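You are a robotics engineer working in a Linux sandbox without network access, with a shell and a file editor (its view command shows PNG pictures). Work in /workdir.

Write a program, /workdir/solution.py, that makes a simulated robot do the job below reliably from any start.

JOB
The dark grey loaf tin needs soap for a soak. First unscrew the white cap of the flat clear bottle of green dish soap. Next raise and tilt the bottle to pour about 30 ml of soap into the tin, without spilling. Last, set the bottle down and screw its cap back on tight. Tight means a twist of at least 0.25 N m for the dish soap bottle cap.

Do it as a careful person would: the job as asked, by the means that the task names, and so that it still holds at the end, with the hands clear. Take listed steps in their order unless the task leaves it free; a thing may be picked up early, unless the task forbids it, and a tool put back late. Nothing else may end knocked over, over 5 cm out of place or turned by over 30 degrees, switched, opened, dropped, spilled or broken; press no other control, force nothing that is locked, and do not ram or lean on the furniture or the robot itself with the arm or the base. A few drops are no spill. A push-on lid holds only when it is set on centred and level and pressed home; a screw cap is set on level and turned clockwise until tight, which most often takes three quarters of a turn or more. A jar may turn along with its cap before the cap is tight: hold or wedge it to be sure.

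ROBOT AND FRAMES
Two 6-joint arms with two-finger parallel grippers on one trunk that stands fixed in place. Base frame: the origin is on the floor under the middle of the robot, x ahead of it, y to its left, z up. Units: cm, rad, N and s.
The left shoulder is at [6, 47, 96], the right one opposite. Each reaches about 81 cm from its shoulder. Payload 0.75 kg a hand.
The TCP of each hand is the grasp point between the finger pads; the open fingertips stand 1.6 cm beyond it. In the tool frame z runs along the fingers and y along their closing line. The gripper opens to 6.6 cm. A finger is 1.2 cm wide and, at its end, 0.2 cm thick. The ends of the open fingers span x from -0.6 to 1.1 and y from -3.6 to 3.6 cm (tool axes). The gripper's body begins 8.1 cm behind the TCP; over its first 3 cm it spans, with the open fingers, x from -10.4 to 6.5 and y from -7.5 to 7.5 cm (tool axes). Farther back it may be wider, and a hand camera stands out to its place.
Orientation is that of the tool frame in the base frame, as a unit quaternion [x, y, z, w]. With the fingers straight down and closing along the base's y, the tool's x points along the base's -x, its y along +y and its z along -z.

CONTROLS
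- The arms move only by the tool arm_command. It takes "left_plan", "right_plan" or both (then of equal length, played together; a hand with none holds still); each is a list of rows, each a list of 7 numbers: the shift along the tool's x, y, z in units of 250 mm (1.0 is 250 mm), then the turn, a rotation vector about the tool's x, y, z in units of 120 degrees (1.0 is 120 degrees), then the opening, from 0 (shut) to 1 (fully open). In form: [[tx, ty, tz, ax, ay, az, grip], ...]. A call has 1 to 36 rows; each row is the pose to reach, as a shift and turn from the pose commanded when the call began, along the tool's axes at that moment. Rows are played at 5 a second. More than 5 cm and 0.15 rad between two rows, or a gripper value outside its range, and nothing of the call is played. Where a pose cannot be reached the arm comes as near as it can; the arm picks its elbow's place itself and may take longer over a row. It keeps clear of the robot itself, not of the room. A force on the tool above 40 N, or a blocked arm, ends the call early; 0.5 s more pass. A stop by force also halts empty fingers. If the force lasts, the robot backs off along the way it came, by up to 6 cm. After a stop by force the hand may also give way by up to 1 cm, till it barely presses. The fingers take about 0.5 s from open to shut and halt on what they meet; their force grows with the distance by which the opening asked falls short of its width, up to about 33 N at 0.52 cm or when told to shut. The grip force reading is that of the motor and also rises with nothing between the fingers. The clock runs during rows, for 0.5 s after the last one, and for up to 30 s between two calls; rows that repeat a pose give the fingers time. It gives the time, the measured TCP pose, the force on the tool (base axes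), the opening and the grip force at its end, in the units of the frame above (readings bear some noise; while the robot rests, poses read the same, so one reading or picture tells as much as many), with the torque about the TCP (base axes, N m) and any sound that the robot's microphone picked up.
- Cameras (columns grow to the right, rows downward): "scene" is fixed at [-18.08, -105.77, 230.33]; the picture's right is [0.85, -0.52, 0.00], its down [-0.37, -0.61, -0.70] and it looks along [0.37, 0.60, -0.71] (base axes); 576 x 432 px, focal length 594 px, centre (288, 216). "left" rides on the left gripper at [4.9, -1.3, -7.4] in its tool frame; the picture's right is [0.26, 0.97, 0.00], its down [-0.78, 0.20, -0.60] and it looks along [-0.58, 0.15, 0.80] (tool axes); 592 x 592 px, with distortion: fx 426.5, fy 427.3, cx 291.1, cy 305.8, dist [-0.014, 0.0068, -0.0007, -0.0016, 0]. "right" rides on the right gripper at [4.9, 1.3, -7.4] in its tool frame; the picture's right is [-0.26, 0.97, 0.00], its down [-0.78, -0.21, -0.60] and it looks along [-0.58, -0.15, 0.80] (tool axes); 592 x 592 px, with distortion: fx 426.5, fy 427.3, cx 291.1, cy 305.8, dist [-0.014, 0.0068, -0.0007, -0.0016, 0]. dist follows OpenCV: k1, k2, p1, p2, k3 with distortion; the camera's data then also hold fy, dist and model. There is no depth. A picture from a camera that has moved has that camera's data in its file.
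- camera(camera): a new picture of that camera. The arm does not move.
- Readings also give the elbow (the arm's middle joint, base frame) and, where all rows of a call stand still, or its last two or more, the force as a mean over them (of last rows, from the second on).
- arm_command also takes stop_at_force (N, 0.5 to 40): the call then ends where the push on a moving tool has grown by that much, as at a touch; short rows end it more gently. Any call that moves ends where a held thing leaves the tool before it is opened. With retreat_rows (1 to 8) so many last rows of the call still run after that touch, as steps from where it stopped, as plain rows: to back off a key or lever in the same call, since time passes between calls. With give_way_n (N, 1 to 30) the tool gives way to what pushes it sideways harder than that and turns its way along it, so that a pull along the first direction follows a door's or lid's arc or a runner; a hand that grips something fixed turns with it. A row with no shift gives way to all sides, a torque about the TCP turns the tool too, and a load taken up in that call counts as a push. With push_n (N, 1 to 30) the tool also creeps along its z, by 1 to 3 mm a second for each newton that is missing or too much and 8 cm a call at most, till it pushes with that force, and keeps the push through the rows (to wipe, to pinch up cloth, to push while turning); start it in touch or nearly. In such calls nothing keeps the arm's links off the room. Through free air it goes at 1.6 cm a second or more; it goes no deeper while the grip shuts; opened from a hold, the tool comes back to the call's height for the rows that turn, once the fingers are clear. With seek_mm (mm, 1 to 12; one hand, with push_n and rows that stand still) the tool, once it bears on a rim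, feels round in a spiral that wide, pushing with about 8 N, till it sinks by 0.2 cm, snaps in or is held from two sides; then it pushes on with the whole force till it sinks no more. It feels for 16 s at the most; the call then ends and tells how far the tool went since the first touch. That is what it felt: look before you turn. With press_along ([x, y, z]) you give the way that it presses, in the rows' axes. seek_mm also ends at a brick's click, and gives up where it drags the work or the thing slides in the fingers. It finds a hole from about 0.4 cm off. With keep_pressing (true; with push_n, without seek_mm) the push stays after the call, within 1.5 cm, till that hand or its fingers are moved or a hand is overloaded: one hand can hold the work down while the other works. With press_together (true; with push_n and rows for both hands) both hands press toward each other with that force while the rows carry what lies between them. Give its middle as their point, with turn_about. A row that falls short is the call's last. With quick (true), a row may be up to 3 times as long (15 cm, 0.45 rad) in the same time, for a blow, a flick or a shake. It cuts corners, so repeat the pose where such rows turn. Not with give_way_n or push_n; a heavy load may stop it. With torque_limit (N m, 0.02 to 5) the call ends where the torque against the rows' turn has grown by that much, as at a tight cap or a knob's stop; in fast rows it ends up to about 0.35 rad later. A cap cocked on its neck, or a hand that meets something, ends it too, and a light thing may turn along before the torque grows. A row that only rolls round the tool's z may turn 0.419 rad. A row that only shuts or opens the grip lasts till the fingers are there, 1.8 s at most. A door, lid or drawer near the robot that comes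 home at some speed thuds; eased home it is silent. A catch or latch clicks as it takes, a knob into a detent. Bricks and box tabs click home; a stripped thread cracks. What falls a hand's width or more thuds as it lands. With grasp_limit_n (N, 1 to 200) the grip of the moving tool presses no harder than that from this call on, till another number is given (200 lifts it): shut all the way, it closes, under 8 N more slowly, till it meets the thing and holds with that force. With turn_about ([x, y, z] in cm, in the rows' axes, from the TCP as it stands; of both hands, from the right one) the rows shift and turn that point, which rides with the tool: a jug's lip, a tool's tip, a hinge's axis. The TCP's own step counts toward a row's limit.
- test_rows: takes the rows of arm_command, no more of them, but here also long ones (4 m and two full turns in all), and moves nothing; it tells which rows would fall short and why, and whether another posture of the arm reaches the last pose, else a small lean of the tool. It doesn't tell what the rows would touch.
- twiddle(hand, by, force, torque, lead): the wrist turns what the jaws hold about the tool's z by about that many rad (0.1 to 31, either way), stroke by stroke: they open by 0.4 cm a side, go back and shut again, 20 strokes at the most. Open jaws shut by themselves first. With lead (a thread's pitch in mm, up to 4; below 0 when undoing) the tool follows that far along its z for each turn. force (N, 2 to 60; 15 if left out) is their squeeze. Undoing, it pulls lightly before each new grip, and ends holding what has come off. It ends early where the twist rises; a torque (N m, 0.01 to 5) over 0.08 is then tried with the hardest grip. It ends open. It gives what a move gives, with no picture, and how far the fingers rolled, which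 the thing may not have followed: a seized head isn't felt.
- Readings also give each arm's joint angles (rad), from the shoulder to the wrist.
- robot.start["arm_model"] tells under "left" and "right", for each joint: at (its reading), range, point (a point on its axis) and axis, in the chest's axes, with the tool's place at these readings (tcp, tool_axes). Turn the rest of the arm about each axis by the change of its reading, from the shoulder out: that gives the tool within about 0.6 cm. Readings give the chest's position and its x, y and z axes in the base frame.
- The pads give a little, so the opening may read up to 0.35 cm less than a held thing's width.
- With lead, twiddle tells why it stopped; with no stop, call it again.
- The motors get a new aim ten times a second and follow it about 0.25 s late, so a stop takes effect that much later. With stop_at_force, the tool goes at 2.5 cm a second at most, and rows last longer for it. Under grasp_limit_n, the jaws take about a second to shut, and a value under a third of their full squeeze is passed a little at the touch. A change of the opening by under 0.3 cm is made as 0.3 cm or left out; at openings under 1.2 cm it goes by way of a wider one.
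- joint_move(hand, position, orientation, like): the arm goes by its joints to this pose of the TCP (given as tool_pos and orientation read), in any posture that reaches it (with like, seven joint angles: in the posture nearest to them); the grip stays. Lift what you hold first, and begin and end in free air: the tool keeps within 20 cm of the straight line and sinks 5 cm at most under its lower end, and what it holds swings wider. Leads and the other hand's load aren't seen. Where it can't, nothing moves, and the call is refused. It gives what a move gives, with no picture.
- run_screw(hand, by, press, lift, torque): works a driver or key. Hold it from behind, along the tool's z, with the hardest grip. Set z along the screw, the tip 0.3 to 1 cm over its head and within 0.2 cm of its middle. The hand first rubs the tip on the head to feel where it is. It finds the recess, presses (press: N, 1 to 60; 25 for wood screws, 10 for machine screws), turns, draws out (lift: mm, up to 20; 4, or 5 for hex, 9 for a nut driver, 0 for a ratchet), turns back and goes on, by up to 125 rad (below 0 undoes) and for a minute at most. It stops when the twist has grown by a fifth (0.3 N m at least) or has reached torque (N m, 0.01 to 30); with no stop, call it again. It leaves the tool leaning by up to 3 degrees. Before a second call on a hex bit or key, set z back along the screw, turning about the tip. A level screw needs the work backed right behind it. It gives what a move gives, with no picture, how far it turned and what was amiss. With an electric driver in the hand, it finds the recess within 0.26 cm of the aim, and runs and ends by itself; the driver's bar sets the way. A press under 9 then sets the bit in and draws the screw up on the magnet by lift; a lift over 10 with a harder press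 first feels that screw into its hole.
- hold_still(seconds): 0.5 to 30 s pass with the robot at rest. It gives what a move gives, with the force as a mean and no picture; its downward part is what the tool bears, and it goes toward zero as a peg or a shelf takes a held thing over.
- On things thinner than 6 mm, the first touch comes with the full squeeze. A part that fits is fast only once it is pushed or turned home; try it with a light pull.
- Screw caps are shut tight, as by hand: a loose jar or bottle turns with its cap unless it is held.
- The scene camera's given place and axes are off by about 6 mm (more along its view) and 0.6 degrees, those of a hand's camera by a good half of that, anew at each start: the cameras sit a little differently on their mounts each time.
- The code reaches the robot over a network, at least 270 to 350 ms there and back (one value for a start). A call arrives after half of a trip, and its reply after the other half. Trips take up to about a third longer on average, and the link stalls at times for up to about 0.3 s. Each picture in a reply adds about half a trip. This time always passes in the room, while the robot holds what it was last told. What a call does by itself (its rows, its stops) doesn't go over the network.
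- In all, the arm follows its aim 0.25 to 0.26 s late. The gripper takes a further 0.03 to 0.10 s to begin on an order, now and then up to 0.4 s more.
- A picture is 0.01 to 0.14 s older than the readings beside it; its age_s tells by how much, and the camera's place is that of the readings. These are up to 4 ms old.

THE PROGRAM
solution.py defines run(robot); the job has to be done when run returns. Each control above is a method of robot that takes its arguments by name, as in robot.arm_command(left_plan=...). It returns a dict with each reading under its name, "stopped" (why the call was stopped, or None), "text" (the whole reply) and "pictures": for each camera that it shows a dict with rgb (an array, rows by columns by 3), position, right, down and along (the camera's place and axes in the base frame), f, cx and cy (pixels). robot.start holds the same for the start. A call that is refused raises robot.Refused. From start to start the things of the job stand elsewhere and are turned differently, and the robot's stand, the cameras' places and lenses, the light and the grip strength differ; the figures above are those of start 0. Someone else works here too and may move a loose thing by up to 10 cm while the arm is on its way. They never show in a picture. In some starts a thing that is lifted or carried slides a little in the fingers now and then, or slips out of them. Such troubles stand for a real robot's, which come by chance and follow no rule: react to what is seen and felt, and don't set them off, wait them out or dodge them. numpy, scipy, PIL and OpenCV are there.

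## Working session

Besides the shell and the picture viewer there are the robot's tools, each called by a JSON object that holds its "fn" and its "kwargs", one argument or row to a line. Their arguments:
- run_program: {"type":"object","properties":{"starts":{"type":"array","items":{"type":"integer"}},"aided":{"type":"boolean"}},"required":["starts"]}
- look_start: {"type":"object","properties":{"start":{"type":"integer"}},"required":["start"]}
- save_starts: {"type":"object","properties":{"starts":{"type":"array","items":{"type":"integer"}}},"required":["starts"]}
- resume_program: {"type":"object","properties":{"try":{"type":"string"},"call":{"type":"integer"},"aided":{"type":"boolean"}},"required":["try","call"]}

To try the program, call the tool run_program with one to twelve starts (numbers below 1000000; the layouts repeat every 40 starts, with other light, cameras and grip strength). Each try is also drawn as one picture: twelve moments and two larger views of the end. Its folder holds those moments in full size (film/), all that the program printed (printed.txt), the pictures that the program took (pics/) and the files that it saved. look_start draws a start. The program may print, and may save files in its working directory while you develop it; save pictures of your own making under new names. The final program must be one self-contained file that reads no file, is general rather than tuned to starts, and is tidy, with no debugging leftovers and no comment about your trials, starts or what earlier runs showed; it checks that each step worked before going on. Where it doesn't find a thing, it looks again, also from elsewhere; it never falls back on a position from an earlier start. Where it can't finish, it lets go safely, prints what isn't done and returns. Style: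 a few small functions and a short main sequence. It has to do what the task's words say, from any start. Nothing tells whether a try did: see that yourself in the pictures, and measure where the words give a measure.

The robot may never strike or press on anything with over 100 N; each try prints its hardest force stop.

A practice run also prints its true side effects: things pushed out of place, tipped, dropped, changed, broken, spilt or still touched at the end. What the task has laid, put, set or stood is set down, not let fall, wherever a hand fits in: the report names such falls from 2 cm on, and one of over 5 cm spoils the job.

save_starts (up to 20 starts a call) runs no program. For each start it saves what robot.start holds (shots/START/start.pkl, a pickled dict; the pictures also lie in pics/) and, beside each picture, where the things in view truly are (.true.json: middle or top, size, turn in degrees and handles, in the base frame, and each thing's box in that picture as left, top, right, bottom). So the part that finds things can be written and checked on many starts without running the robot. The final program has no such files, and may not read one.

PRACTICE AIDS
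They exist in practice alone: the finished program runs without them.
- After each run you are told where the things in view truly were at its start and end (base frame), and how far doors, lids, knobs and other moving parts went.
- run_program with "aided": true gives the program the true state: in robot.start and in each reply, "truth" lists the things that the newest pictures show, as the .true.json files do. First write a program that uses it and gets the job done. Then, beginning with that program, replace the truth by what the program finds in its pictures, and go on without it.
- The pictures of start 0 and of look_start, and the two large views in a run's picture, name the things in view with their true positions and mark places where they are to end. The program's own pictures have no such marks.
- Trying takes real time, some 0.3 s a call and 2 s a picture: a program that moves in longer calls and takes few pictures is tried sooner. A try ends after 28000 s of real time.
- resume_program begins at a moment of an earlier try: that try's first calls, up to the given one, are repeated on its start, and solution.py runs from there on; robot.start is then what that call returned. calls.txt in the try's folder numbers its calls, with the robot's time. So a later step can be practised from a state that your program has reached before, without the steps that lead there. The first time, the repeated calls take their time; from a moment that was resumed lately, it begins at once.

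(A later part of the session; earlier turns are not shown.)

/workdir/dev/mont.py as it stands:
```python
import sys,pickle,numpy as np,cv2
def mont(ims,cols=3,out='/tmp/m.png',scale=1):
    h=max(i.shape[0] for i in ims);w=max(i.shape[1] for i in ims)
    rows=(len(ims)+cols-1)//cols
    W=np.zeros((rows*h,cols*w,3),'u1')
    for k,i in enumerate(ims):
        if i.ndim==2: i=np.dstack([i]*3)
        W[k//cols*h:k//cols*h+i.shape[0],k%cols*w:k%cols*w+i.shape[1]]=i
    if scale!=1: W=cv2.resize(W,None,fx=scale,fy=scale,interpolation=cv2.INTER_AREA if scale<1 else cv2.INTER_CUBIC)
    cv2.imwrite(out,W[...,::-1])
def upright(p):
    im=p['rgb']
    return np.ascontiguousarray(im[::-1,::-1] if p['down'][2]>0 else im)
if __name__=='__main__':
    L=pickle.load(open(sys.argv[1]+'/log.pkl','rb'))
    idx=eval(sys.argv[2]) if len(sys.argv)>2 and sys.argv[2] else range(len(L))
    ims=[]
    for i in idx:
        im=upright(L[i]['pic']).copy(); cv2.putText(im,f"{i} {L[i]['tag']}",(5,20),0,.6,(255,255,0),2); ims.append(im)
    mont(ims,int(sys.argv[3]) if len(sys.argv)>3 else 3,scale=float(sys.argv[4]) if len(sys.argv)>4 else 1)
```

```bash
cd /workdir; cut -c1-230 runs/009_start13/out.txt | grep -v PIC
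```

```text
1 3s l swing [ 36.92  25.34 133.38] o6.6 q[ 0.61 -0.18  1.02 -0.    1.45 -2.88] F[ -6.   6. -11.] Mz0.07 B[66.8, -20.9, 100.7] y102 t0 C[66.8, -20.9, 110.8] y102 t0  
3 6s r swing [ 36.58 -25.7  133.72] o6.6 q[ 0.61 -0.19  1.02  0.    1.46  2.87] F[ 9.  8. 19.] Mz-0.01 B[66.8, -20.9, 100.7] y102 t0 C[66.8, -20.9, 110.8] y102 t0  
spot [35. 19. 90.] 5.558266006688118
5 10s r swing [ 54.91 -26.02 112.18] o6.6 q[ 0.41  0.02  2.02  0.01 -0.47 -0.  ] F[3. 1. 7.] Mz0.02 B[66.8, -20.9, 100.7] y102 t0 C[66.8, -20.9, 110.8] y102 t0  
7 12s r go [ 61.24 -23.45 110.72] o6.6 q[ 0.41  0.24  1.77  0.02 -0.43 -0.01] F[-14.  -7.  -3.] Mz0.02 B[66.8, -20.9, 100.7] y102 t0 C[66.8, -20.9, 110.8] y102 t0  
9 14s r go [ 66.96 -20.94 110.45] o6.6 q[ 0.41  0.44  1.48  0.   -0.35 -0.  ] F[-18.  -8.  -4.] Mz0.01 B[66.8, -20.9, 100.7] y102 t0 C[66.8, -20.9, 110.8] y102 t0  
10 16s r go [ 66.95 -20.93 110.14] o6.6 q[ 0.4   0.44  1.48 -0.01 -0.34  0.01] F[20.  9. -1.] Mz-0.04 B[66.8, -20.9, 100.7] y102 t0 C[66.8, -20.9, 110.8] y102 t0  
11 17s r go [ 66.86 -20.85 110.32] o6.6 q[ 0.41  0.44  1.48  0.   -0.34 -0.  ] F[20.  8.  0.] Mz0.05 B[66.8, -20.9, 100.7] y102 t0 C[66.8, -20.9, 110.8] y102 t0  
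13 19s r fingers [ 66.79 -20.72 110.38] o2.91 q[ 0.41  0.43  1.48 -0.02 -0.34  0.01] F[12.  6.  1.] Mz-0.04 B[66.7, -20.6, 100.8] y102 t2 C[66.5, -20.3, 110.9] y102 t2  
14 20s r go [ 66.86 -20.81 113.82] o3.02 q[ 0.41  0.4   1.42 -0.   -0.25  0.  ] F[-2. -1. -8.] Mz0.0 B[66.9, -20.5, 101.2] y102 t0 C[66.9, -20.5, 111.3] y102 t0  
15 22s r go [ 66.63 -20.96 114.91] o0.0 q[ 0.41  0.39  1.42  0.   -0.25  0.  ] F[-2. -2. -2.] Mz0.03 B[66.9, -20.5, 100.7] y102 t0 C[66.9, -20.5, 110.8] y102 t0 stopped in row 1 (right hand): the held thing left the tool; the comm
Traceback (most recent call last):
  File "solution.py", line 264, in run
    try: _run(spy)
         ~~~~^^^^^
  File "solution.py", line 214, in run
    right.go(cap + 3 * UP, R); right.go(cap + 9.5 * UP - 4 * ahead(h), R); right.look()
                               ~~~~~~~~^^^^^^^^^^^^^^^^^^^^^^^^^^^^^^^^^^
  File "solution.py", line 138, in go
    self.follow(between((self.pos, self.axes), goal, step, 6), free)
    ~~~~~~~~~~~^^^^^^^^^^^^^^^^^^^^^^^^^^^^^^^^^^^^^^^^^^^^^^^^^^^^^
  File "solution.py", line 130, in follow
    raise Failed(f"the {self.name} arm was stopped: {stopped}")
<run_path>.Failed: the right arm was stopped: stopped in row 1 (right hand): the held thing left the tool; the commanded pose is now the measured one
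```

```bash
cd /workdir; for s in 3 39; do grep -v "PIC\|^ \|Trace" runs/009_start$s/out.txt | cut -c1-175 | tail -5;  grep "in run" -A1 runs/009_start$s/out.txt | tail -1 | cut -c1-70; done; grep -v PIC runs/009_start24/out.txt | cut -c1-175 | sed 's/F\[[^]]*\] Mz[-0-9.]*//' | tail -n +8;  python3 dev/mont.py runs/009_start24 "range(16)" 4 .75
```

```text
13 19s r go [ 67.73 -16.95 113.58] o2.63 q[ 0.45  0.48  1.29  0.01 -0.19 -0.01] F[22. 11. -1.] Mz-0.01 B[67.4, -16.8, 103.4] y115 t1 C[67.4, -16.6, 113.5] y115 t1  
14 21s r go [ 64.07 -18.74 120.73] o2.63 q[ 0.45  0.3   1.34 -0.01 -0.08  0.01] F[17. 10.  1.] Mz-0.04 B[63.9, -18.5, 110.6] y115 t1 C[63.8, -18.4, 120.7] y115 t1  
16 24s l swing [ 27.77  28.74 119.91] o6.6 q[ 0.7  -0.14  1.25  0.    2.04 -0.01] F[-0.  2.  1.] Mz-0.01 B[63.8, -18.5, 110.5] y115 t1 C[63.7, -18.4, 120.6] y115 t1  
Refused: it found no way there; nothing moved

    right.swing(c + 9.5 * UP, R); right.go(c + 1 * UP, R, .3); log(rig
12 17s r go [ 56.03 -20.11 113.43] o2.48 q[ 0.49  0.11  1.86  0.01 -0.38 -0.01] F[  1.   1. -11.] Mz-0.06 B[56.3, -21.6, 103.0] y165 t4 C[56.7, -22.2, 113.1] y165 t4  
13 19s r go [ 52.5  -22.19 120.77] o2.48 q[ 0.49 -0.09  1.85 -0.02 -0.2   0.02] F[  1.   2. -11.] Mz-0.01 B[52.8, -23.4, 110.4] y166 t4 C[53.1, -24.1, 120.5] y166 t4  
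15 22s l swing [ 26.03  27.02 120.04] o6.59 q[ 0.78 -0.15  1.25  0.    2.04 -0.01] F[ 2. -0.  5.] Mz-0.06 B[52.8, -23.4, 110.6] y166 t4 C[53.1, -24.1, 120.7] y166 t4  
Refused: it found no way there; nothing moved

    right.swing(c + 9.5 * UP, R); right.go(c + 1 * UP, R, .3); log(rig
12 19s r go [ 57.9  -13.97 112.97] o2.73 q[ 0.57  0.26  1.66  0.01 -0.34 -0.01]  B[57.3, -13.5, 102.8] y130 t4 C[57.0, -12.9, 112.9] y130 t4  
13 20s r go [ 57.55 -14.15 113.79] o2.73 q[ 0.57  0.24  1.67  0.01 -0.34 -0.01]  B[57.1, -13.6, 103.6] y131 t4 C[56.7, -13.1, 113.7] y131 t4  
14 22s r go [ 54.2  -16.36 120.57] o2.73 q[ 0.57  0.05  1.69  0.01 -0.18 -0.01]  B[53.9, -16.0, 110.4] y130 t4 C[53.4, -15.4, 120.5] y130 t4  
16 25s l swing [ 23.85  20.02 119.9 ] o6.61 q[ 0.99 -0.    1.09 -0.    2.06 -0.01]  B[53.9, -16.0, 110.6] y130 t4 C[53.4, -15.5, 120.7] y130 t4  
18 28s r swing [ 30.68  10.05 119.74] o2.73 q[ 1.16  0.22  1.48 -0.   -0.12  0.  ]  B[30.2, 10.3, 109.6] y164 t4 C[29.6, 10.7, 119.7] y164 t4  
19 30s r go [ 30.56   9.98 111.79] o2.73 q[ 1.17  0.29  1.66  0.02 -0.36 -0.02]  B[29.8, 10.4, 101.6] y165 t4 C[29.3, 10.7, 111.7] y165 t4  
20 31s r lower [ 30.57  10.06 111.18] o2.73 q[ 1.17  0.3   1.67  0.02 -0.38 -0.01]  B[29.8, 10.5, 101.0] y165 t3 C[29.3, 10.8, 111.1] y165 t3  
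21 32s r lower [ 30.56  10.   111.  ] o2.73 q[ 1.17  0.3   1.68  0.02 -0.4  -0.01]  B[29.8, 10.5, 100.8] y165 t3 C[29.3, 10.7, 110.9] y165 t3  
22 33s r lower [ 30.57   9.98 111.  ] o2.73 q[ 1.17  0.3   1.68  0.02 -0.41 -0.01]  B[29.8, 10.5, 100.8] y165 t3 C[29.3, 10.7, 110.9] y165 t3  
23 34s r lower [ 30.56   9.95 111.  ] o2.73 q[ 1.17  0.3   1.68  0.02 -0.42 -0.01]  B[29.8, 10.5, 100.8] y165 t3 C[29.3, 10.6, 110.9] y165 t3  
True
24 35s r fingers [ 30.6    9.88 109.94] o6.61 q[ 1.17  0.31  1.69  0.03 -0.41 -0.03]  B[30.3, 10.3, 100.7] y165 t0 C[30.3, 10.3, 110.8] y165 t0  
26 38s r go [ 27.03   1.44 110.8 ] o6.61 q[ 1.16  0.04  2.07 -0.01 -0.56  0.01]  B[30.3, 10.3, 100.7] y165 t0 C[30.3, 10.2, 110.8] y165 t0  
27 39s r go [ 27.08   1.38 110.03] o6.61 q[ 1.15  0.04  2.08 -0.03 -0.56  0.02]  B[30.3, 10.3, 100.7] y165 t0 C[30.3, 10.3, 110.8] y165 t0  
28 41s r go [ 26.48   0.01 100.39] o6.61 q[ 1.16  0.23  2.24 -0.01 -0.9   0.01]  B[30.3, 10.3, 100.7] y165 t0 C[30.3, 10.3, 110.8] y165 t0  
31 44s l go [ 29.09  11.82 117.34] o6.61 q[ 0.99  0.37  0.65  0.    2.12 -0.  ]  B[30.3, 10.3, 100.7] y165 t0 C[30.3, 10.3, 110.8] y165 t0  
33 46s l go [ 30.24  10.4  115.05] o6.61 q[ 0.99  0.39  0.71 -0.    2.03 -0.  ]  B[30.3, 10.3, 100.7] y165 t0 C[30.3, 10.3, 110.8] y165 t0  
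34 47s l go [ 30.43  10.12 114.43] o6.61 q[ 0.99  0.41  0.71 -0.    2.03 -0.  ]  B[30.3, 10.3, 100.7] y165 t0 C[30.3, 10.3, 110.8] y165 t0  
35 48s l go [ 30.47  10.24 114.64] o6.61 q[ 0.98  0.4   0.71 -0.    2.03 -0.  ]  B[30.3, 10.3, 100.7] y165 t0 C[30.3, 10.3, 110.8] y165 t0  
37 50s l go [ 30.36  10.31 111.89] o6.61 q[ 0.99  0.34  0.91 -0.    1.9  -0.  ]  B[30.3, 10.3, 100.7] y165 t0 C[30.3, 10.3, 110.8] y165 t0  
39 52s l fingers [ 30.26  10.37 111.84] o2.94 q[ 0.99  0.33  0.92 -0.    1.89  0.  ]  B[30.1, 10.2, 100.7] y165 t2 C[29.9, 10.0, 110.9] y165 t2  
40 55s l roll [ 30.31  10.39 112.08] o2.94 q[0.98 0.33 0.91 0.   1.89 1.42]  B[29.7, 10.0, 101.0] y-114 t1 C[29.9, 10.0, 111.1] y-114 t1  
41 56s l fingers [ 30.33  10.4  112.11] o6.61 q[0.98 0.33 0.91 0.   1.89 1.42]  B[29.5, 10.0, 100.7] y-114 t0 C[29.5, 10.0, 110.8] y-114 t0  
43 58s r go [27.18  4.32 99.26] o6.61 q[ 1.19  0.35  2.08  0.04 -0.83 -0.02]  B[29.5, 10.0, 100.7] y-114 t0 C[29.5, 10.0, 110.8] y-114 t0  
44 59s r go [ 27.09   4.63 100.01] o6.61 q[ 1.19  0.35  2.06  0.03 -0.85 -0.02]  B[29.5, 10.0, 100.7] y-114 t0 C[29.5, 10.0, 110.8] y-114 t0  
46 61s r go [29.25  9.99 99.56] o6.61 q[ 1.19  0.49  1.82  0.03 -0.74 -0.02]  B[29.4, 11.8, 100.7] y-99 t0 C[29.4, 11.7, 110.8] y-99 t0  
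47 62s r go [29.46 10.12 99.44] o6.61 q[ 1.19  0.49  1.81  0.04 -0.72 -0.03]  B[29.4, 11.8, 100.7] y-99 t0 C[29.4, 11.7, 110.8] y-99 t0  
48 64s r go [29.43 10.01 99.26] o6.61 q[ 1.19  0.49  1.81  0.04 -0.72 -0.03]  B[29.4, 11.8, 100.7] y-99 t0 C[29.4, 11.7, 110.8] y-99 t0  
49 66s r fingers [29.76  9.81 99.32] o4.13 q[ 1.18  0.49  1.82  0.04 -0.72 -0.02]  B[28.9, 11.9, 100.8] y-101 t3 C[29.3, 11.7, 110.8] y-101 t3  
```

View /tmp/m.png

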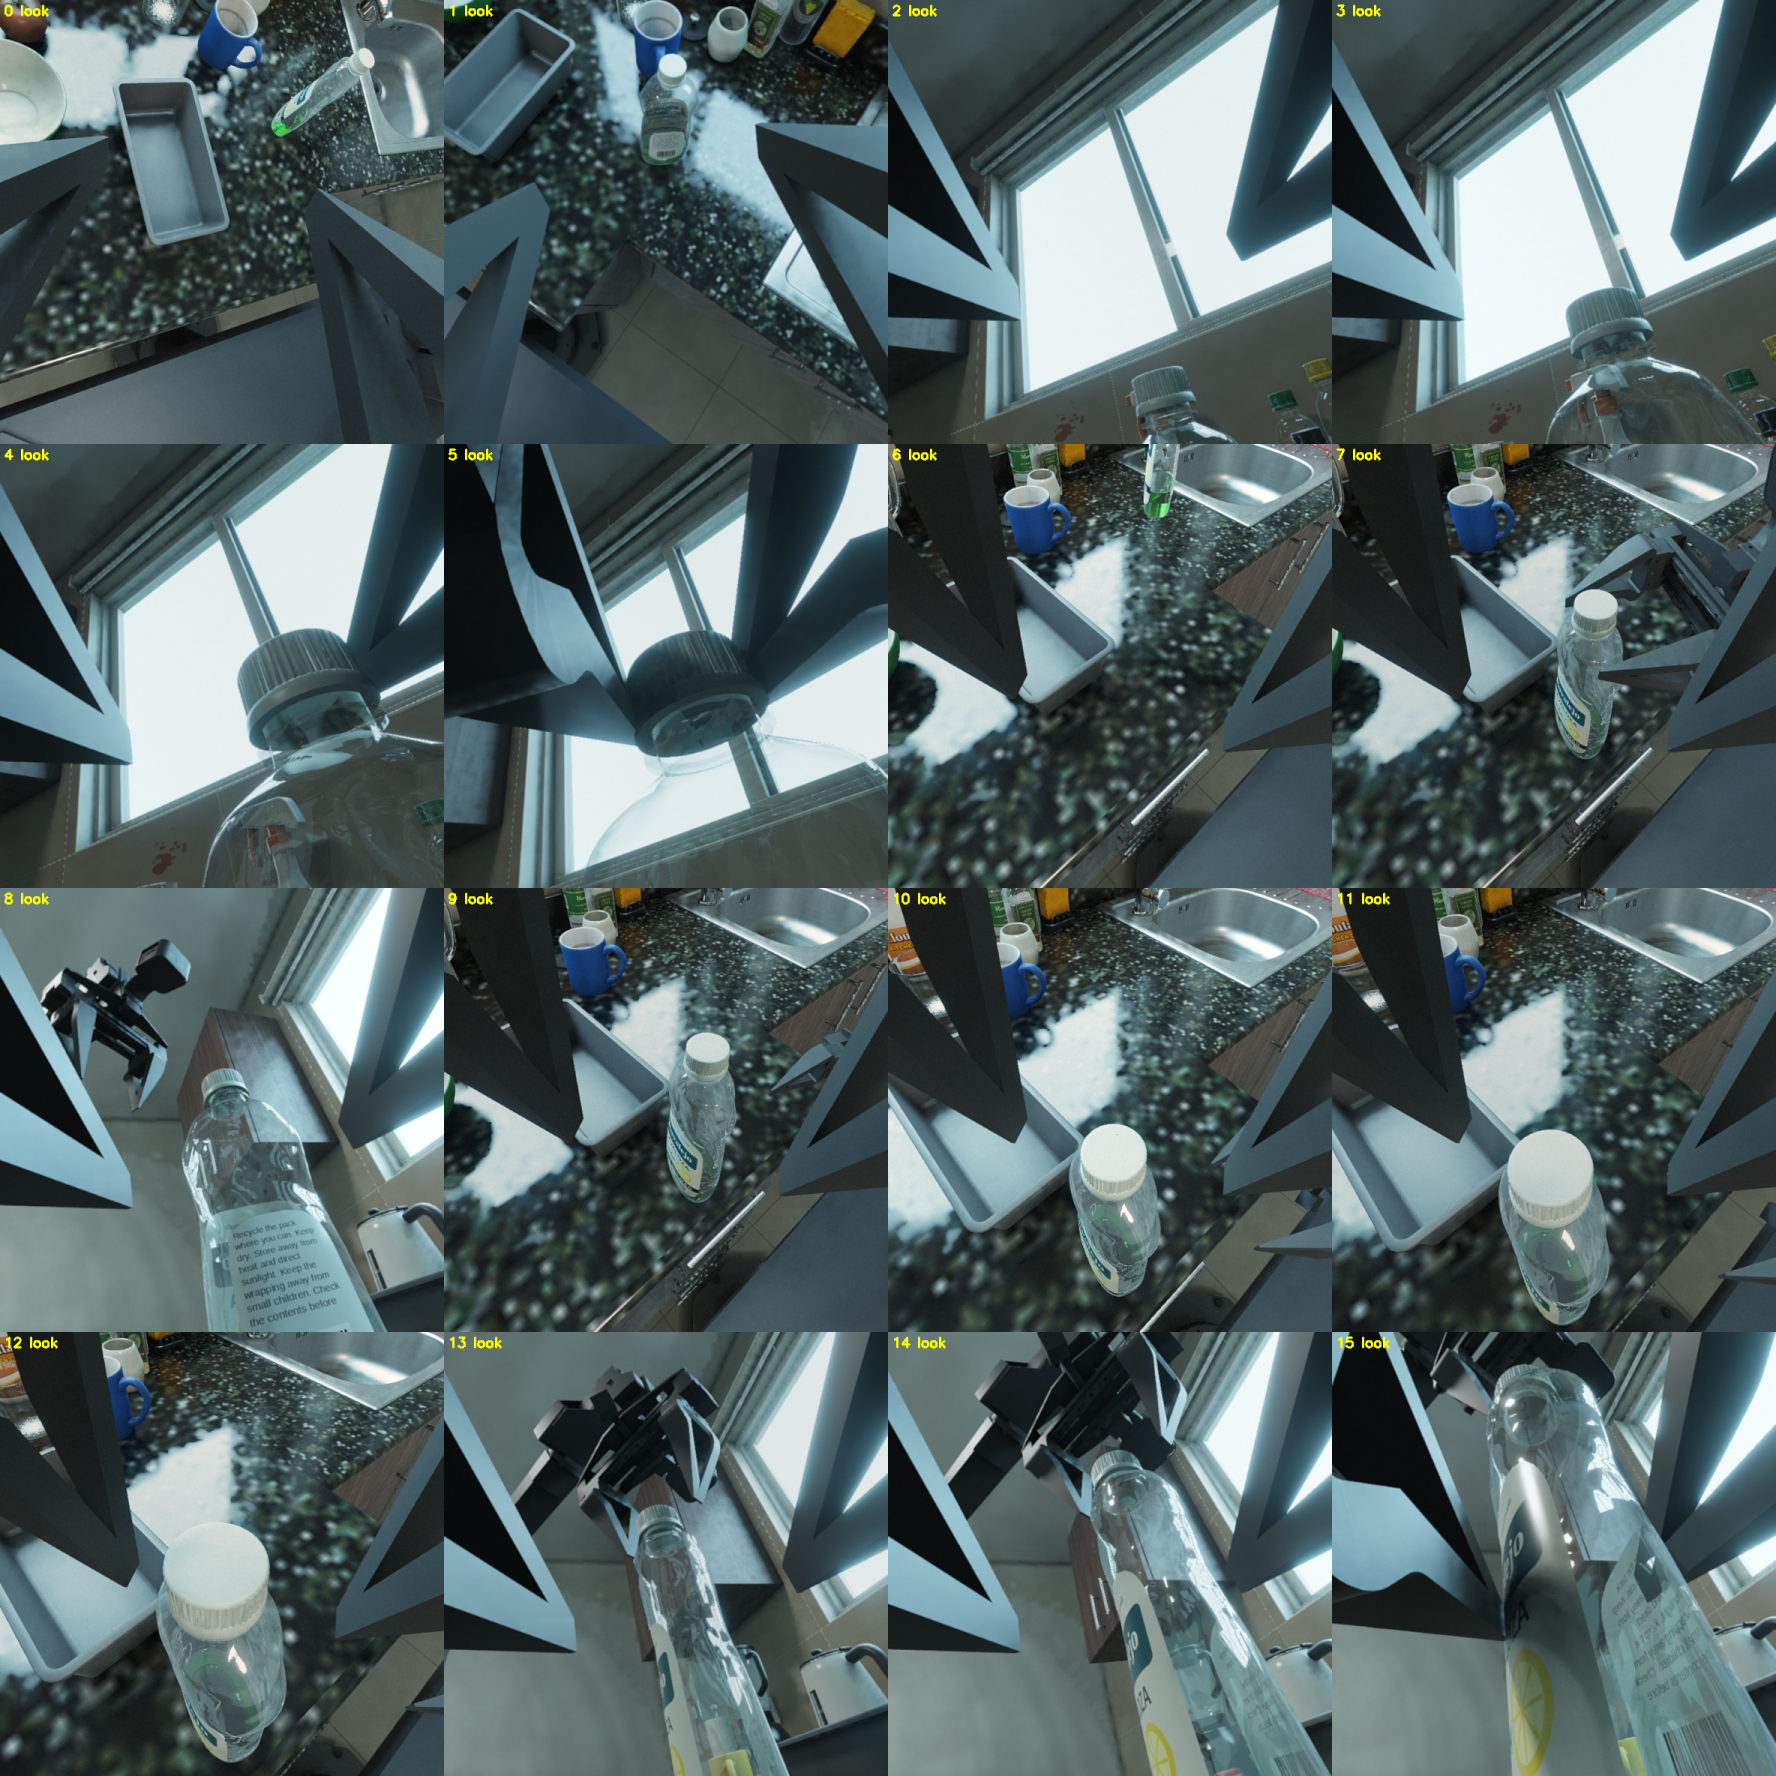

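```bash
cd /workdir && ls && cat src/a_head.py && cat src/b_arm.py
```

```text
dev
pics
runs
shots
solution.py
src
start0
tab.py
"""Pour about 30 ml of dish soap into the loaf tin and close the bottle again.

The right hand carries, holds and tilts the bottle; the left hand works the cap and watches.
Lengths are in cm; angles are in degrees, except for joints and turns of the cap (rad).
"""
import cv2
import numpy as np
from scipy import ndimage, optimize
from scipy.spatial.transform import Rotation

UP = np.array([0.0, 0.0, 1.0])
COUNTER = 90.0                       # height of the worktop
CAP_RADIUS, CAP_HEIGHT, CAP_TOP = 1.5, 1.8, 21.7
MOUTH_HEIGHT = 21.3
TIN_SIZE = (25.0, 13.0, 7.0)


class Failed(Exception):
    """A step didn't work and can't be tried again."""


def turn(axis, degrees):
    return Rotation.from_rotvec(np.asarray(axis, float) * np.radians(degrees)).as_matrix()


def ahead(heading):
    return turn(UP, heading)[:, 0]


def attitude(heading, pitch, roll=0.0):
    """Tool axes with the fingers along heading, pitch below level; at roll 0 the camera is underneath."""
    return turn(UP, heading) @ turn([0, 1, 0], 90 + pitch) @ turn(UP, roll)


def wrap(angle, period):
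    return (angle + period / 2) % period - period / 2


# ---------------------------------------------------------------- arms

class Arm:
    """One arm: its kinematics, its last readings, and moves that make up for joint friction."""
    UPPER, FORE, HAND, CRANK = 30.59, 29.99, 19.97, 0.196

    def __init__(self, robot, name):
        self.robot, self.name = robot, name
        self.side = 1 if name == "right" else -1
        self.shoulder = np.array([6.0, -47.0 * self.side, 96.0])
        self.lag = np.radians([[-0.15, 0.1, 0, -0.1, 0, -0.2, 0], [0.2, 2.2, 0, 1.0, 0, 0.4, 0]])
        self.way = np.zeros(7, int)          # row of self.lag that holds for each joint
        self.grip = 1.0
        self.read(robot.start)
        self.aim = (self.pos, self.axes)

    def read(self, reply):
        self.pos = np.array(reply[self.name + "_tool_pos"])
        self.axes = Rotation.from_quat(reply[self.name + "_orientation"]).as_matrix()
        self.joints = np.array(reply[self.name + "_joint angles"])
        self.opening = reply[self.name + "_opening"]
        return reply

    def facing(self, point):
        return np.degrees(np.arctan2(point[1] - self.shoulder[1], point[0] - self.shoulder[0]))

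    def stretch(self, pos, axes):
        """Distance of the wrist from the shoulder as a share of the most there is."""
        return np.linalg.norm(pos - self.HAND * axes[:, 2] - self.shoulder) / (self.UPPER + self.FORE)

    def pose_of(self, q):
        pan, upper, fore = self.side * q[0], q[1] + self.CRANK, q[1] + q[3]
        axes = (Rotation.from_euler("ZY", [pan, fore])
                * Rotation.from_euler("ZYZ", [self.side * q[4], q[5], self.side * q[6]])).as_matrix()
        out = self.UPPER * np.sin(upper) + self.FORE * np.sin(fore)
        high = self.UPPER * np.cos(upper) + self.FORE * np.cos(fore)
        return self.shoulder + [out * np.cos(pan), out * np.sin(pan), high] + self.HAND * axes[:, 2], axes

    def joints_for(self, pos, axes, near):
        if self.stretch(pos, axes) > 0.9995:
            raise Failed(f"the {self.name} arm can't reach {np.round(pos)}")
        wrist = pos - self.HAND * axes[:, 2] - self.shoulder
        a, b, d = self.UPPER, self.FORE, np.linalg.norm(wrist)
        pan, lean = np.arctan2(wrist[1], wrist[0]), np.arccos(wrist[2] / d)
        upper = lean - np.arccos((a * a + d * d - b * b) / (2 * a * d)) - self.CRANK
        fore = lean + np.arccos((b * b + d * d - a * a) / (2 * b * d))
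        m = Rotation.from_euler("ZY", [pan, fore]).as_matrix().T @ axes
        twist, bend = np.arctan2(m[1, 2], m[0, 2]), np.arccos(np.clip(m[2, 2], -1, 1))
        roll = np.arctan2(m[1, 0] - m[0, 1], m[0, 0] + m[1, 1]) - twist
        options = [np.array([self.side * pan, upper, 0, fore - upper, self.side * wrap(twist + flip, 2 * np.pi),
                             sign * bend, self.side * wrap(roll - flip, 2 * np.pi)])
                   for flip, sign in ((0, 1), (np.pi, -1))]
        return min(options, key=lambda q: abs(q[4] - near[4]))

    def lead(self, before, after):
        """The joint angles to ask for, so that the arm coming from before ends at after."""
        moved = np.abs(after - before) > 5e-4
        self.way = np.where(moved, after < before, self.way)
        return after - self.lag[self.way, range(7)]

    def learn(self, before):
        asked = self.joints_for(*self.aim, self.joints)
        for j in (0, 1, 3, 5):
            if (self.joints[j] - before[j]) * (1 - 2 * self.way[j]) > 0.002:
                self.lag[self.way[j], j] = self.joints[j] - asked[j]

    def send(self, poses, spin=0.14, **options):
        """Play poses as they are; returns why the arm stopped early, or None."""
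        steps = []
        for end in poses:
            steps += between(steps[-1] if steps else self.aim, end, 4.5, np.degrees(spin))
        while steps:
            (pos, axes), part, steps = self.aim, steps[:20], steps[20:]
            rows = [[*(axes.T @ (p - pos) / 25), *Rotation.from_matrix(axes.T @ r).as_rotvec(degrees=True) / 120,
                     self.grip] for p, r in part]
            reply = self.read(self.robot.arm_command(**{self.name + "_plan": np.array(rows).tolist()}, **options))
            self.aim = part[-1]
            if reply["stopped"]:
                self.aim = self.pose_of(self.joints - self.lag[self.way, range(7)])
                return reply["stopped"]
        return None

    def follow(self, path, free=True):
        """Lead the tool through these poses; free says that it touches nothing on the way."""
        start = q = self.joints
        poses = []
        for pos, axes in path:
            before, q = q, self.joints_for(pos, axes, q)
            poses.append(self.pose_of(self.lead(before, q)))
        stopped = self.send(poses)
        if stopped:
            raise Failed(f"the {self.name} arm was stopped: {stopped}")
        if free:
            self.learn(start)

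    def go(self, pos, axes=None, within=0.6, step=2.5, free=True):
        """Move in a straight line, and again while the readings are too far off."""
        goal = (np.asarray(pos, float), self.axes if axes is None else axes)
        for _ in range(3):
            self.follow(between((self.pos, self.axes), goal, step, 6), free)
            if np.linalg.norm(self.pos - goal[0]) < within:
                break

    def swing(self, pos, axes):
        """A long move by the joints, to the posture with an untwisted forearm."""
        before, q = self.joints, self.joints_for(np.asarray(pos, float), axes, np.zeros(7))
        asked = self.lead(before, q)
        self.aim = self.pose_of(asked)
        reply = self.read(self.robot.joint_move(hand=self.name, position=self.aim[0].tolist(), like=asked.tolist(),
                                                orientation=Rotation.from_matrix(self.aim[1]).as_quat().tolist()))
        if reply["stopped"]:
            raise Failed(f"the {self.name} arm was stopped: {reply['stopped']}")

    def roll(self, angle, rise=0.0, rate=0.4, **options):
        """Turn the wrist about the fingers (rad, clockwise seen from the wrist)."""
        pos, axes = self.aim
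        shares = np.linspace(0, 1, int(abs(angle) / rate) + 2)[1:]
        for part in np.array_split(shares, int(abs(angle) / 2.9) + 1):
            stopped = self.send([(pos + rise * s * UP, axes @ turn(UP, np.degrees(angle * s))) for s in part],
                                spin=0.41, **options)
            if stopped:
                return stopped
        return None

    def fingers(self, grip):
        self.grip = grip
        self.send([self.aim] * 2)
        return self.opening

    def lower(self, most):
        """Sink in small steps until the tool, or what it holds, bears on something."""
        floor = self.pos[2] - most
        pos, axes = self.pos, self.axes
        while self.pos[2] > floor:
            height, pos = self.pos[2], pos - 0.4 * UP
            self.send([self.pose_of(self.lead(self.joints, self.joints_for(pos, axes, self.joints)))])
            if height - self.pos[2] < 0.12 and self.pos[2] - pos[2] > 0.45:
                return True
        return False

    def look(self):
        return View(self.robot.camera(camera=self.name)["pictures"][self.name])


def between(start, end, step, degrees):
    """Poses on the straight way to end, no farther apart than step and degrees."""
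    shift, spin = end[0] - start[0], Rotation.from_matrix(end[1] @ start[1].T)
    count = int(max(np.linalg.norm(shift) / step, np.degrees(spin.magnitude()) / degrees)) + 1
    return [(start[0] + shift * s, (spin ** s).as_matrix() @ start[1]) for s in np.arange(1, count + 1) / count]
```

```bash
cd /workdir && cat dev/hook.py && cat dev/e6.py && cat dev/mont.py && cat dev/ov.py && cat tab.py && ls runs && nproc && free -g
```

```text
# ---- development logging
import pickle, builtins, traceback, sys
_out = open('out.txt', 'w')
def log(*a): builtins.print(*a, file=_out, flush=True)
print = log
np.set_printoptions(precision=2, suppress=True, linewidth=170)
def _where():
    f = sys._getframe(2); names = []
    while f and f.f_code.co_name != 'run':
        names.append(f.f_code.co_name); f = f.f_back
    return '<'.join(n for n in names if n not in ('send', 'follow', '<listcomp>', 'job', '_run'))
class Spy:
    def __init__(s, robot):
        s._r = robot; s.start = robot.start; s.Refused = robot.Refused; s.LOG = []; s.last = robot.start; s.n = 0; s.T = {}; s.note(robot.start)
    def note(s, r):
        for t in r.get('truth', []): s.T[t['name']] = t
    def brief(s):
        return ' '.join(f"{k}{t['centre']} y{t['yaw']:.0f} t{t['tilt']}" for k, t in (('B', s.T.get('dish soap bottle')), ('C', s.T.get('dish soap bottle cap'))) if t)
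    def __getattr__(s, name):
        f = getattr(s._r, name)
        def call(**k):
            r = f(**k); s.n += 1; s.note(r)
            if name == 'camera':
                c = k['camera']
                s.LOG.append(dict(tag=_where(), cam=c, n=s.n, pic=r['pictures'][c], r=dict(truth=list(s.T.values())), last={a: b for a, b in s.last.items() if a not in ('pictures', 'truth', 'arm_model')}))
                log(f'{s.n} PIC{len(s.LOG) - 1} {c} {_where()}')
            elif 'time' in r:
                s.last = r; h = k.get('hand') or ('left' if 'left_plan' in k else 'right')
                ex = ' | '.join(l for l in r['text'].split('\n') if not l.startswith(('left', 'right', 'chest', 'time')))
                log(f"{s.n} {r['time']:.0f}s {h[0]} {_where()} {np.array(r[h + '_tool_pos'])} o{r[h + '_opening']} q{np.array(r[h + '_joint angles'])[[0, 1, 3, 4, 5, 6]]} F{np.round(r[h + '_ft_force'])} Mz{r[h + '_moment'][2]} {s.brief()} {r['stopped'] or ''} {ex}")
            return r
        return call
_run = run
def run(robot):
    spy = Spy(robot)
    try: _run(spy)
    except Exception: log(traceback.format_exc()); builtins.print(traceback.format_exc()[-600:])
    pickle.dump(spy.LOG, open('log.pkl', 'wb'))
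class View:
    def __init__(s, pic): s.pic = pic
def tin_gap(p, tin):
    q = np.abs((turn(UP, -tin[1]) @ (p - tin[0]))[:2]) - np.array(TIN_SIZE[:2]) / 2
    return np.linalg.norm(np.maximum(q, 0)) + min(q.max(), 0)
def work_spot(left, right, edge, tin):
    def room(p):
        back = ahead(right.facing(p)); side = np.cross(back, UP)
        return min(p[0] - edge - 4, tin_gap(p, tin) - 6, tin_gap(p - 8 * back + 7.5 * side, tin) - 2, tin_gap(p - 14 * back + 7.5 * side, tin) - 2,
                   46 - np.linalg.norm((p - left.shoulder)[:2]), 78 - np.linalg.norm((p - right.shoulder)[:2]))
    p = max((np.array([x, y, COUNTER]) for x in np.arange(25, 50, .5) for y in np.arange(0, 35, .5)), key=room)
    log('spot', p, room(p)); return p
def run(robot):
    T = robot.T; left, right = Arm(robot, 'left'), Arm(robot, 'right')
    for arm, h, roll in ((left, -35, 165), (right, 35, 165)):
        R = attitude(h, 42, roll); arm.swing(arm.shoulder + 23 * ahead(h) + 50.5 * UP + arm.HAND * R[:, 2], R); arm.look()
    cap = np.array(T['dish soap bottle cap']['centre']); tin = (np.array(T['loaf tin']['centre']), T['loaf tin']['yaw'])
    edge = T['porridge bowl']['centre'][0] - 35.5
    S = work_spot(left, right, edge, tin)
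    h = right.facing(cap); R = attitude(h, 0)
    right.swing(cap - 13 * ahead(h) + 1.5 * UP, R); right.look()
    right.go(cap - 6 * ahead(h), R, .3); right.look()
    right.go(cap, R, .3, step=1.5); right.look()
    right.fingers(0); z0 = right.pos[2]
    right.go(cap + 3 * UP, R); right.go(cap + 9.5 * UP - 4 * ahead(h), R); right.look()
    h = right.facing(S); R = attitude(h, 0); c = S + (z0 - COUNTER) * UP
    hl = left.facing(S); RL = attitude(hl, 90)
    left.swing(S + 30 * UP - 12 * ahead(hl), RL); left.look()
    right.swing(c + 9.5 * UP, R); right.go(c + 1 * UP, R, .3); log(right.lower(2.5)); right.fingers(1); left.look()
    right.go(right.pos - 9 * ahead(h), R); right.go(S - 11 * ahead(h) + 10 * UP, R); right.look(); left.look()
    cap = np.array(T['dish soap bottle cap']['centre'])
    left.go(cap + 6.5 * UP - 2 * ahead(hl), RL, .3); left.look()
    left.go(cap + 4 * UP, RL, .2); left.look()
    left.go(cap + 1 * UP, RL, .2); left.look()
    left.fingers(0); d = wrap(h - T['dish soap bottle']['yaw'], 180); left.roll(-np.radians(d), rate=.2); left.fingers(1); right.look()
    b = np.array(T['dish soap bottle']['centre']); b[2] = 100
    right.go(b - 6 * ahead(h), R, .3); right.look()
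    right.go(b, R, .3, step=1.5); right.fingers(0); right.look(); left.look()
import sys,pickle,numpy as np,cv2
def mont(ims,cols=3,out='/tmp/m.png',scale=1):
    h=max(i.shape[0] for i in ims);w=max(i.shape[1] for i in ims)
    rows=(len(ims)+cols-1)//cols
    W=np.zeros((rows*h,cols*w,3),'u1')
    for k,i in enumerate(ims):
        if i.ndim==2: i=np.dstack([i]*3)
        W[k//cols*h:k//cols*h+i.shape[0],k%cols*w:k%cols*w+i.shape[1]]=i
    if scale!=1: W=cv2.resize(W,None,fx=scale,fy=scale,interpolation=cv2.INTER_AREA if scale<1 else cv2.INTER_CUBIC)
    cv2.imwrite(out,W[...,::-1])
def upright(p):
    im=p['rgb']
    return np.ascontiguousarray(im[::-1,::-1] if p['down'][2]>0 else im)
if __name__=='__main__':
    L=pickle.load(open(sys.argv[1]+'/log.pkl','rb'))
    idx=eval(sys.argv[2]) if len(sys.argv)>2 and sys.argv[2] else range(len(L))
    ims=[]
    for i in idx:
        im=upright(L[i]['pic']).copy(); cv2.putText(im,f"{i} {L[i]['tag']}",(5,20),0,.6,(255,255,0),2); ims.append(im)
    mont(ims,int(sys.argv[3]) if len(sys.argv)>3 else 3,scale=float(sys.argv[4]) if len(sys.argv)>4 else 1)
import sys,pickle,numpy as np,cv2
sys.path.insert(0,'/workdir/dev')
from mont import *
def proj(p,P):
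    P=np.atleast_2d(P)-p['position']; M=np.array([p['right'],p['down'],p['along']])
    K=np.array([[p['f'],0,p['cx']],[0,p.get('fy',p['f']),p['cy']],[0,0,1]])
    return cv2.projectPoints((P@M.T).astype('f8'),np.zeros(3),np.zeros(3),K,np.array(p.get('dist',np.zeros(5)),float))[0][:,0]
def overlay(e):
    p=e['pic'];im=p['rgb'].copy()
    for o in e['r']['truth']:
        if o['name'] in('loaf tin','dish soap bottle','dish soap bottle cap'):
            a=np.radians(o['yaw']);R=np.array([[np.cos(a),-np.sin(a)],[np.sin(a),np.cos(a)]])
            for z in o['foot_top_z']:
                if 'tin' in o['name']: k=np.array(((1,1),(1,-1),(-1,-1),(-1,1)))
                else: t=np.linspace(0,6.283,30);k=np.c_[np.cos(t),np.sin(t)]
                P=np.c_[o['centre'][:2]+(k*o['size'][:2]/2)@R.T,np.full(len(k),z)]
                if ((P-p['position'])@p['along']).min()>1:
                    cv2.polylines(im,[proj(p,P).astype('i4')],True,(255,0,255),1)
    return upright(dict(p,rgb=im))
if __name__=='__main__':
    L=pickle.load(open(sys.argv[1]+'/log.pkl','rb'))
    mont([overlay(L[i]) for i in eval(sys.argv[2])],3,scale=float(sys.argv[3]) if len(sys.argv)>3 else 1)
import json,pickle,glob,sys
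def truth(i):
    t={}
    for c in ('left','right','scene'):
        t.update({x['name']:x for x in json.load(open(f'shots/{i}/pics/000_{c}.true.json'))['things']})
    return t
if __name__=='__main__':
  for i in sorted(int(x.split('/')[-1]) for x in glob.glob('shots/*')):
    t=truth(i)
    s=pickle.load(open(f'shots/{i}/start.pkl','rb'))
    b=t.get('dish soap bottle',{});c=t.get('dish soap bottle cap',{});l=t.get('loaf tin',{})
    print(i,'B',b.get('centre'),b.get('size'),b.get('yaw'),'C',c.get('foot_top_z'),'T',l.get('centre'),l.get('size'),l.get('yaw'),t.get('porridge bowl',{}).get('centre'),s['pictures']['scene']['position'],s['pictures']['scene']['f'])
003_start0
004_start1
005_start1
006_start1
007_start1
008_start2
008_start4
008_start5
009_start13
009_start17
009_start24
009_start3
009_start39
009_start7
2
               total        used        free      shared  buff/cache   available
Mem:               3           0           3           0           0           3
Swap:              0           0           0
```

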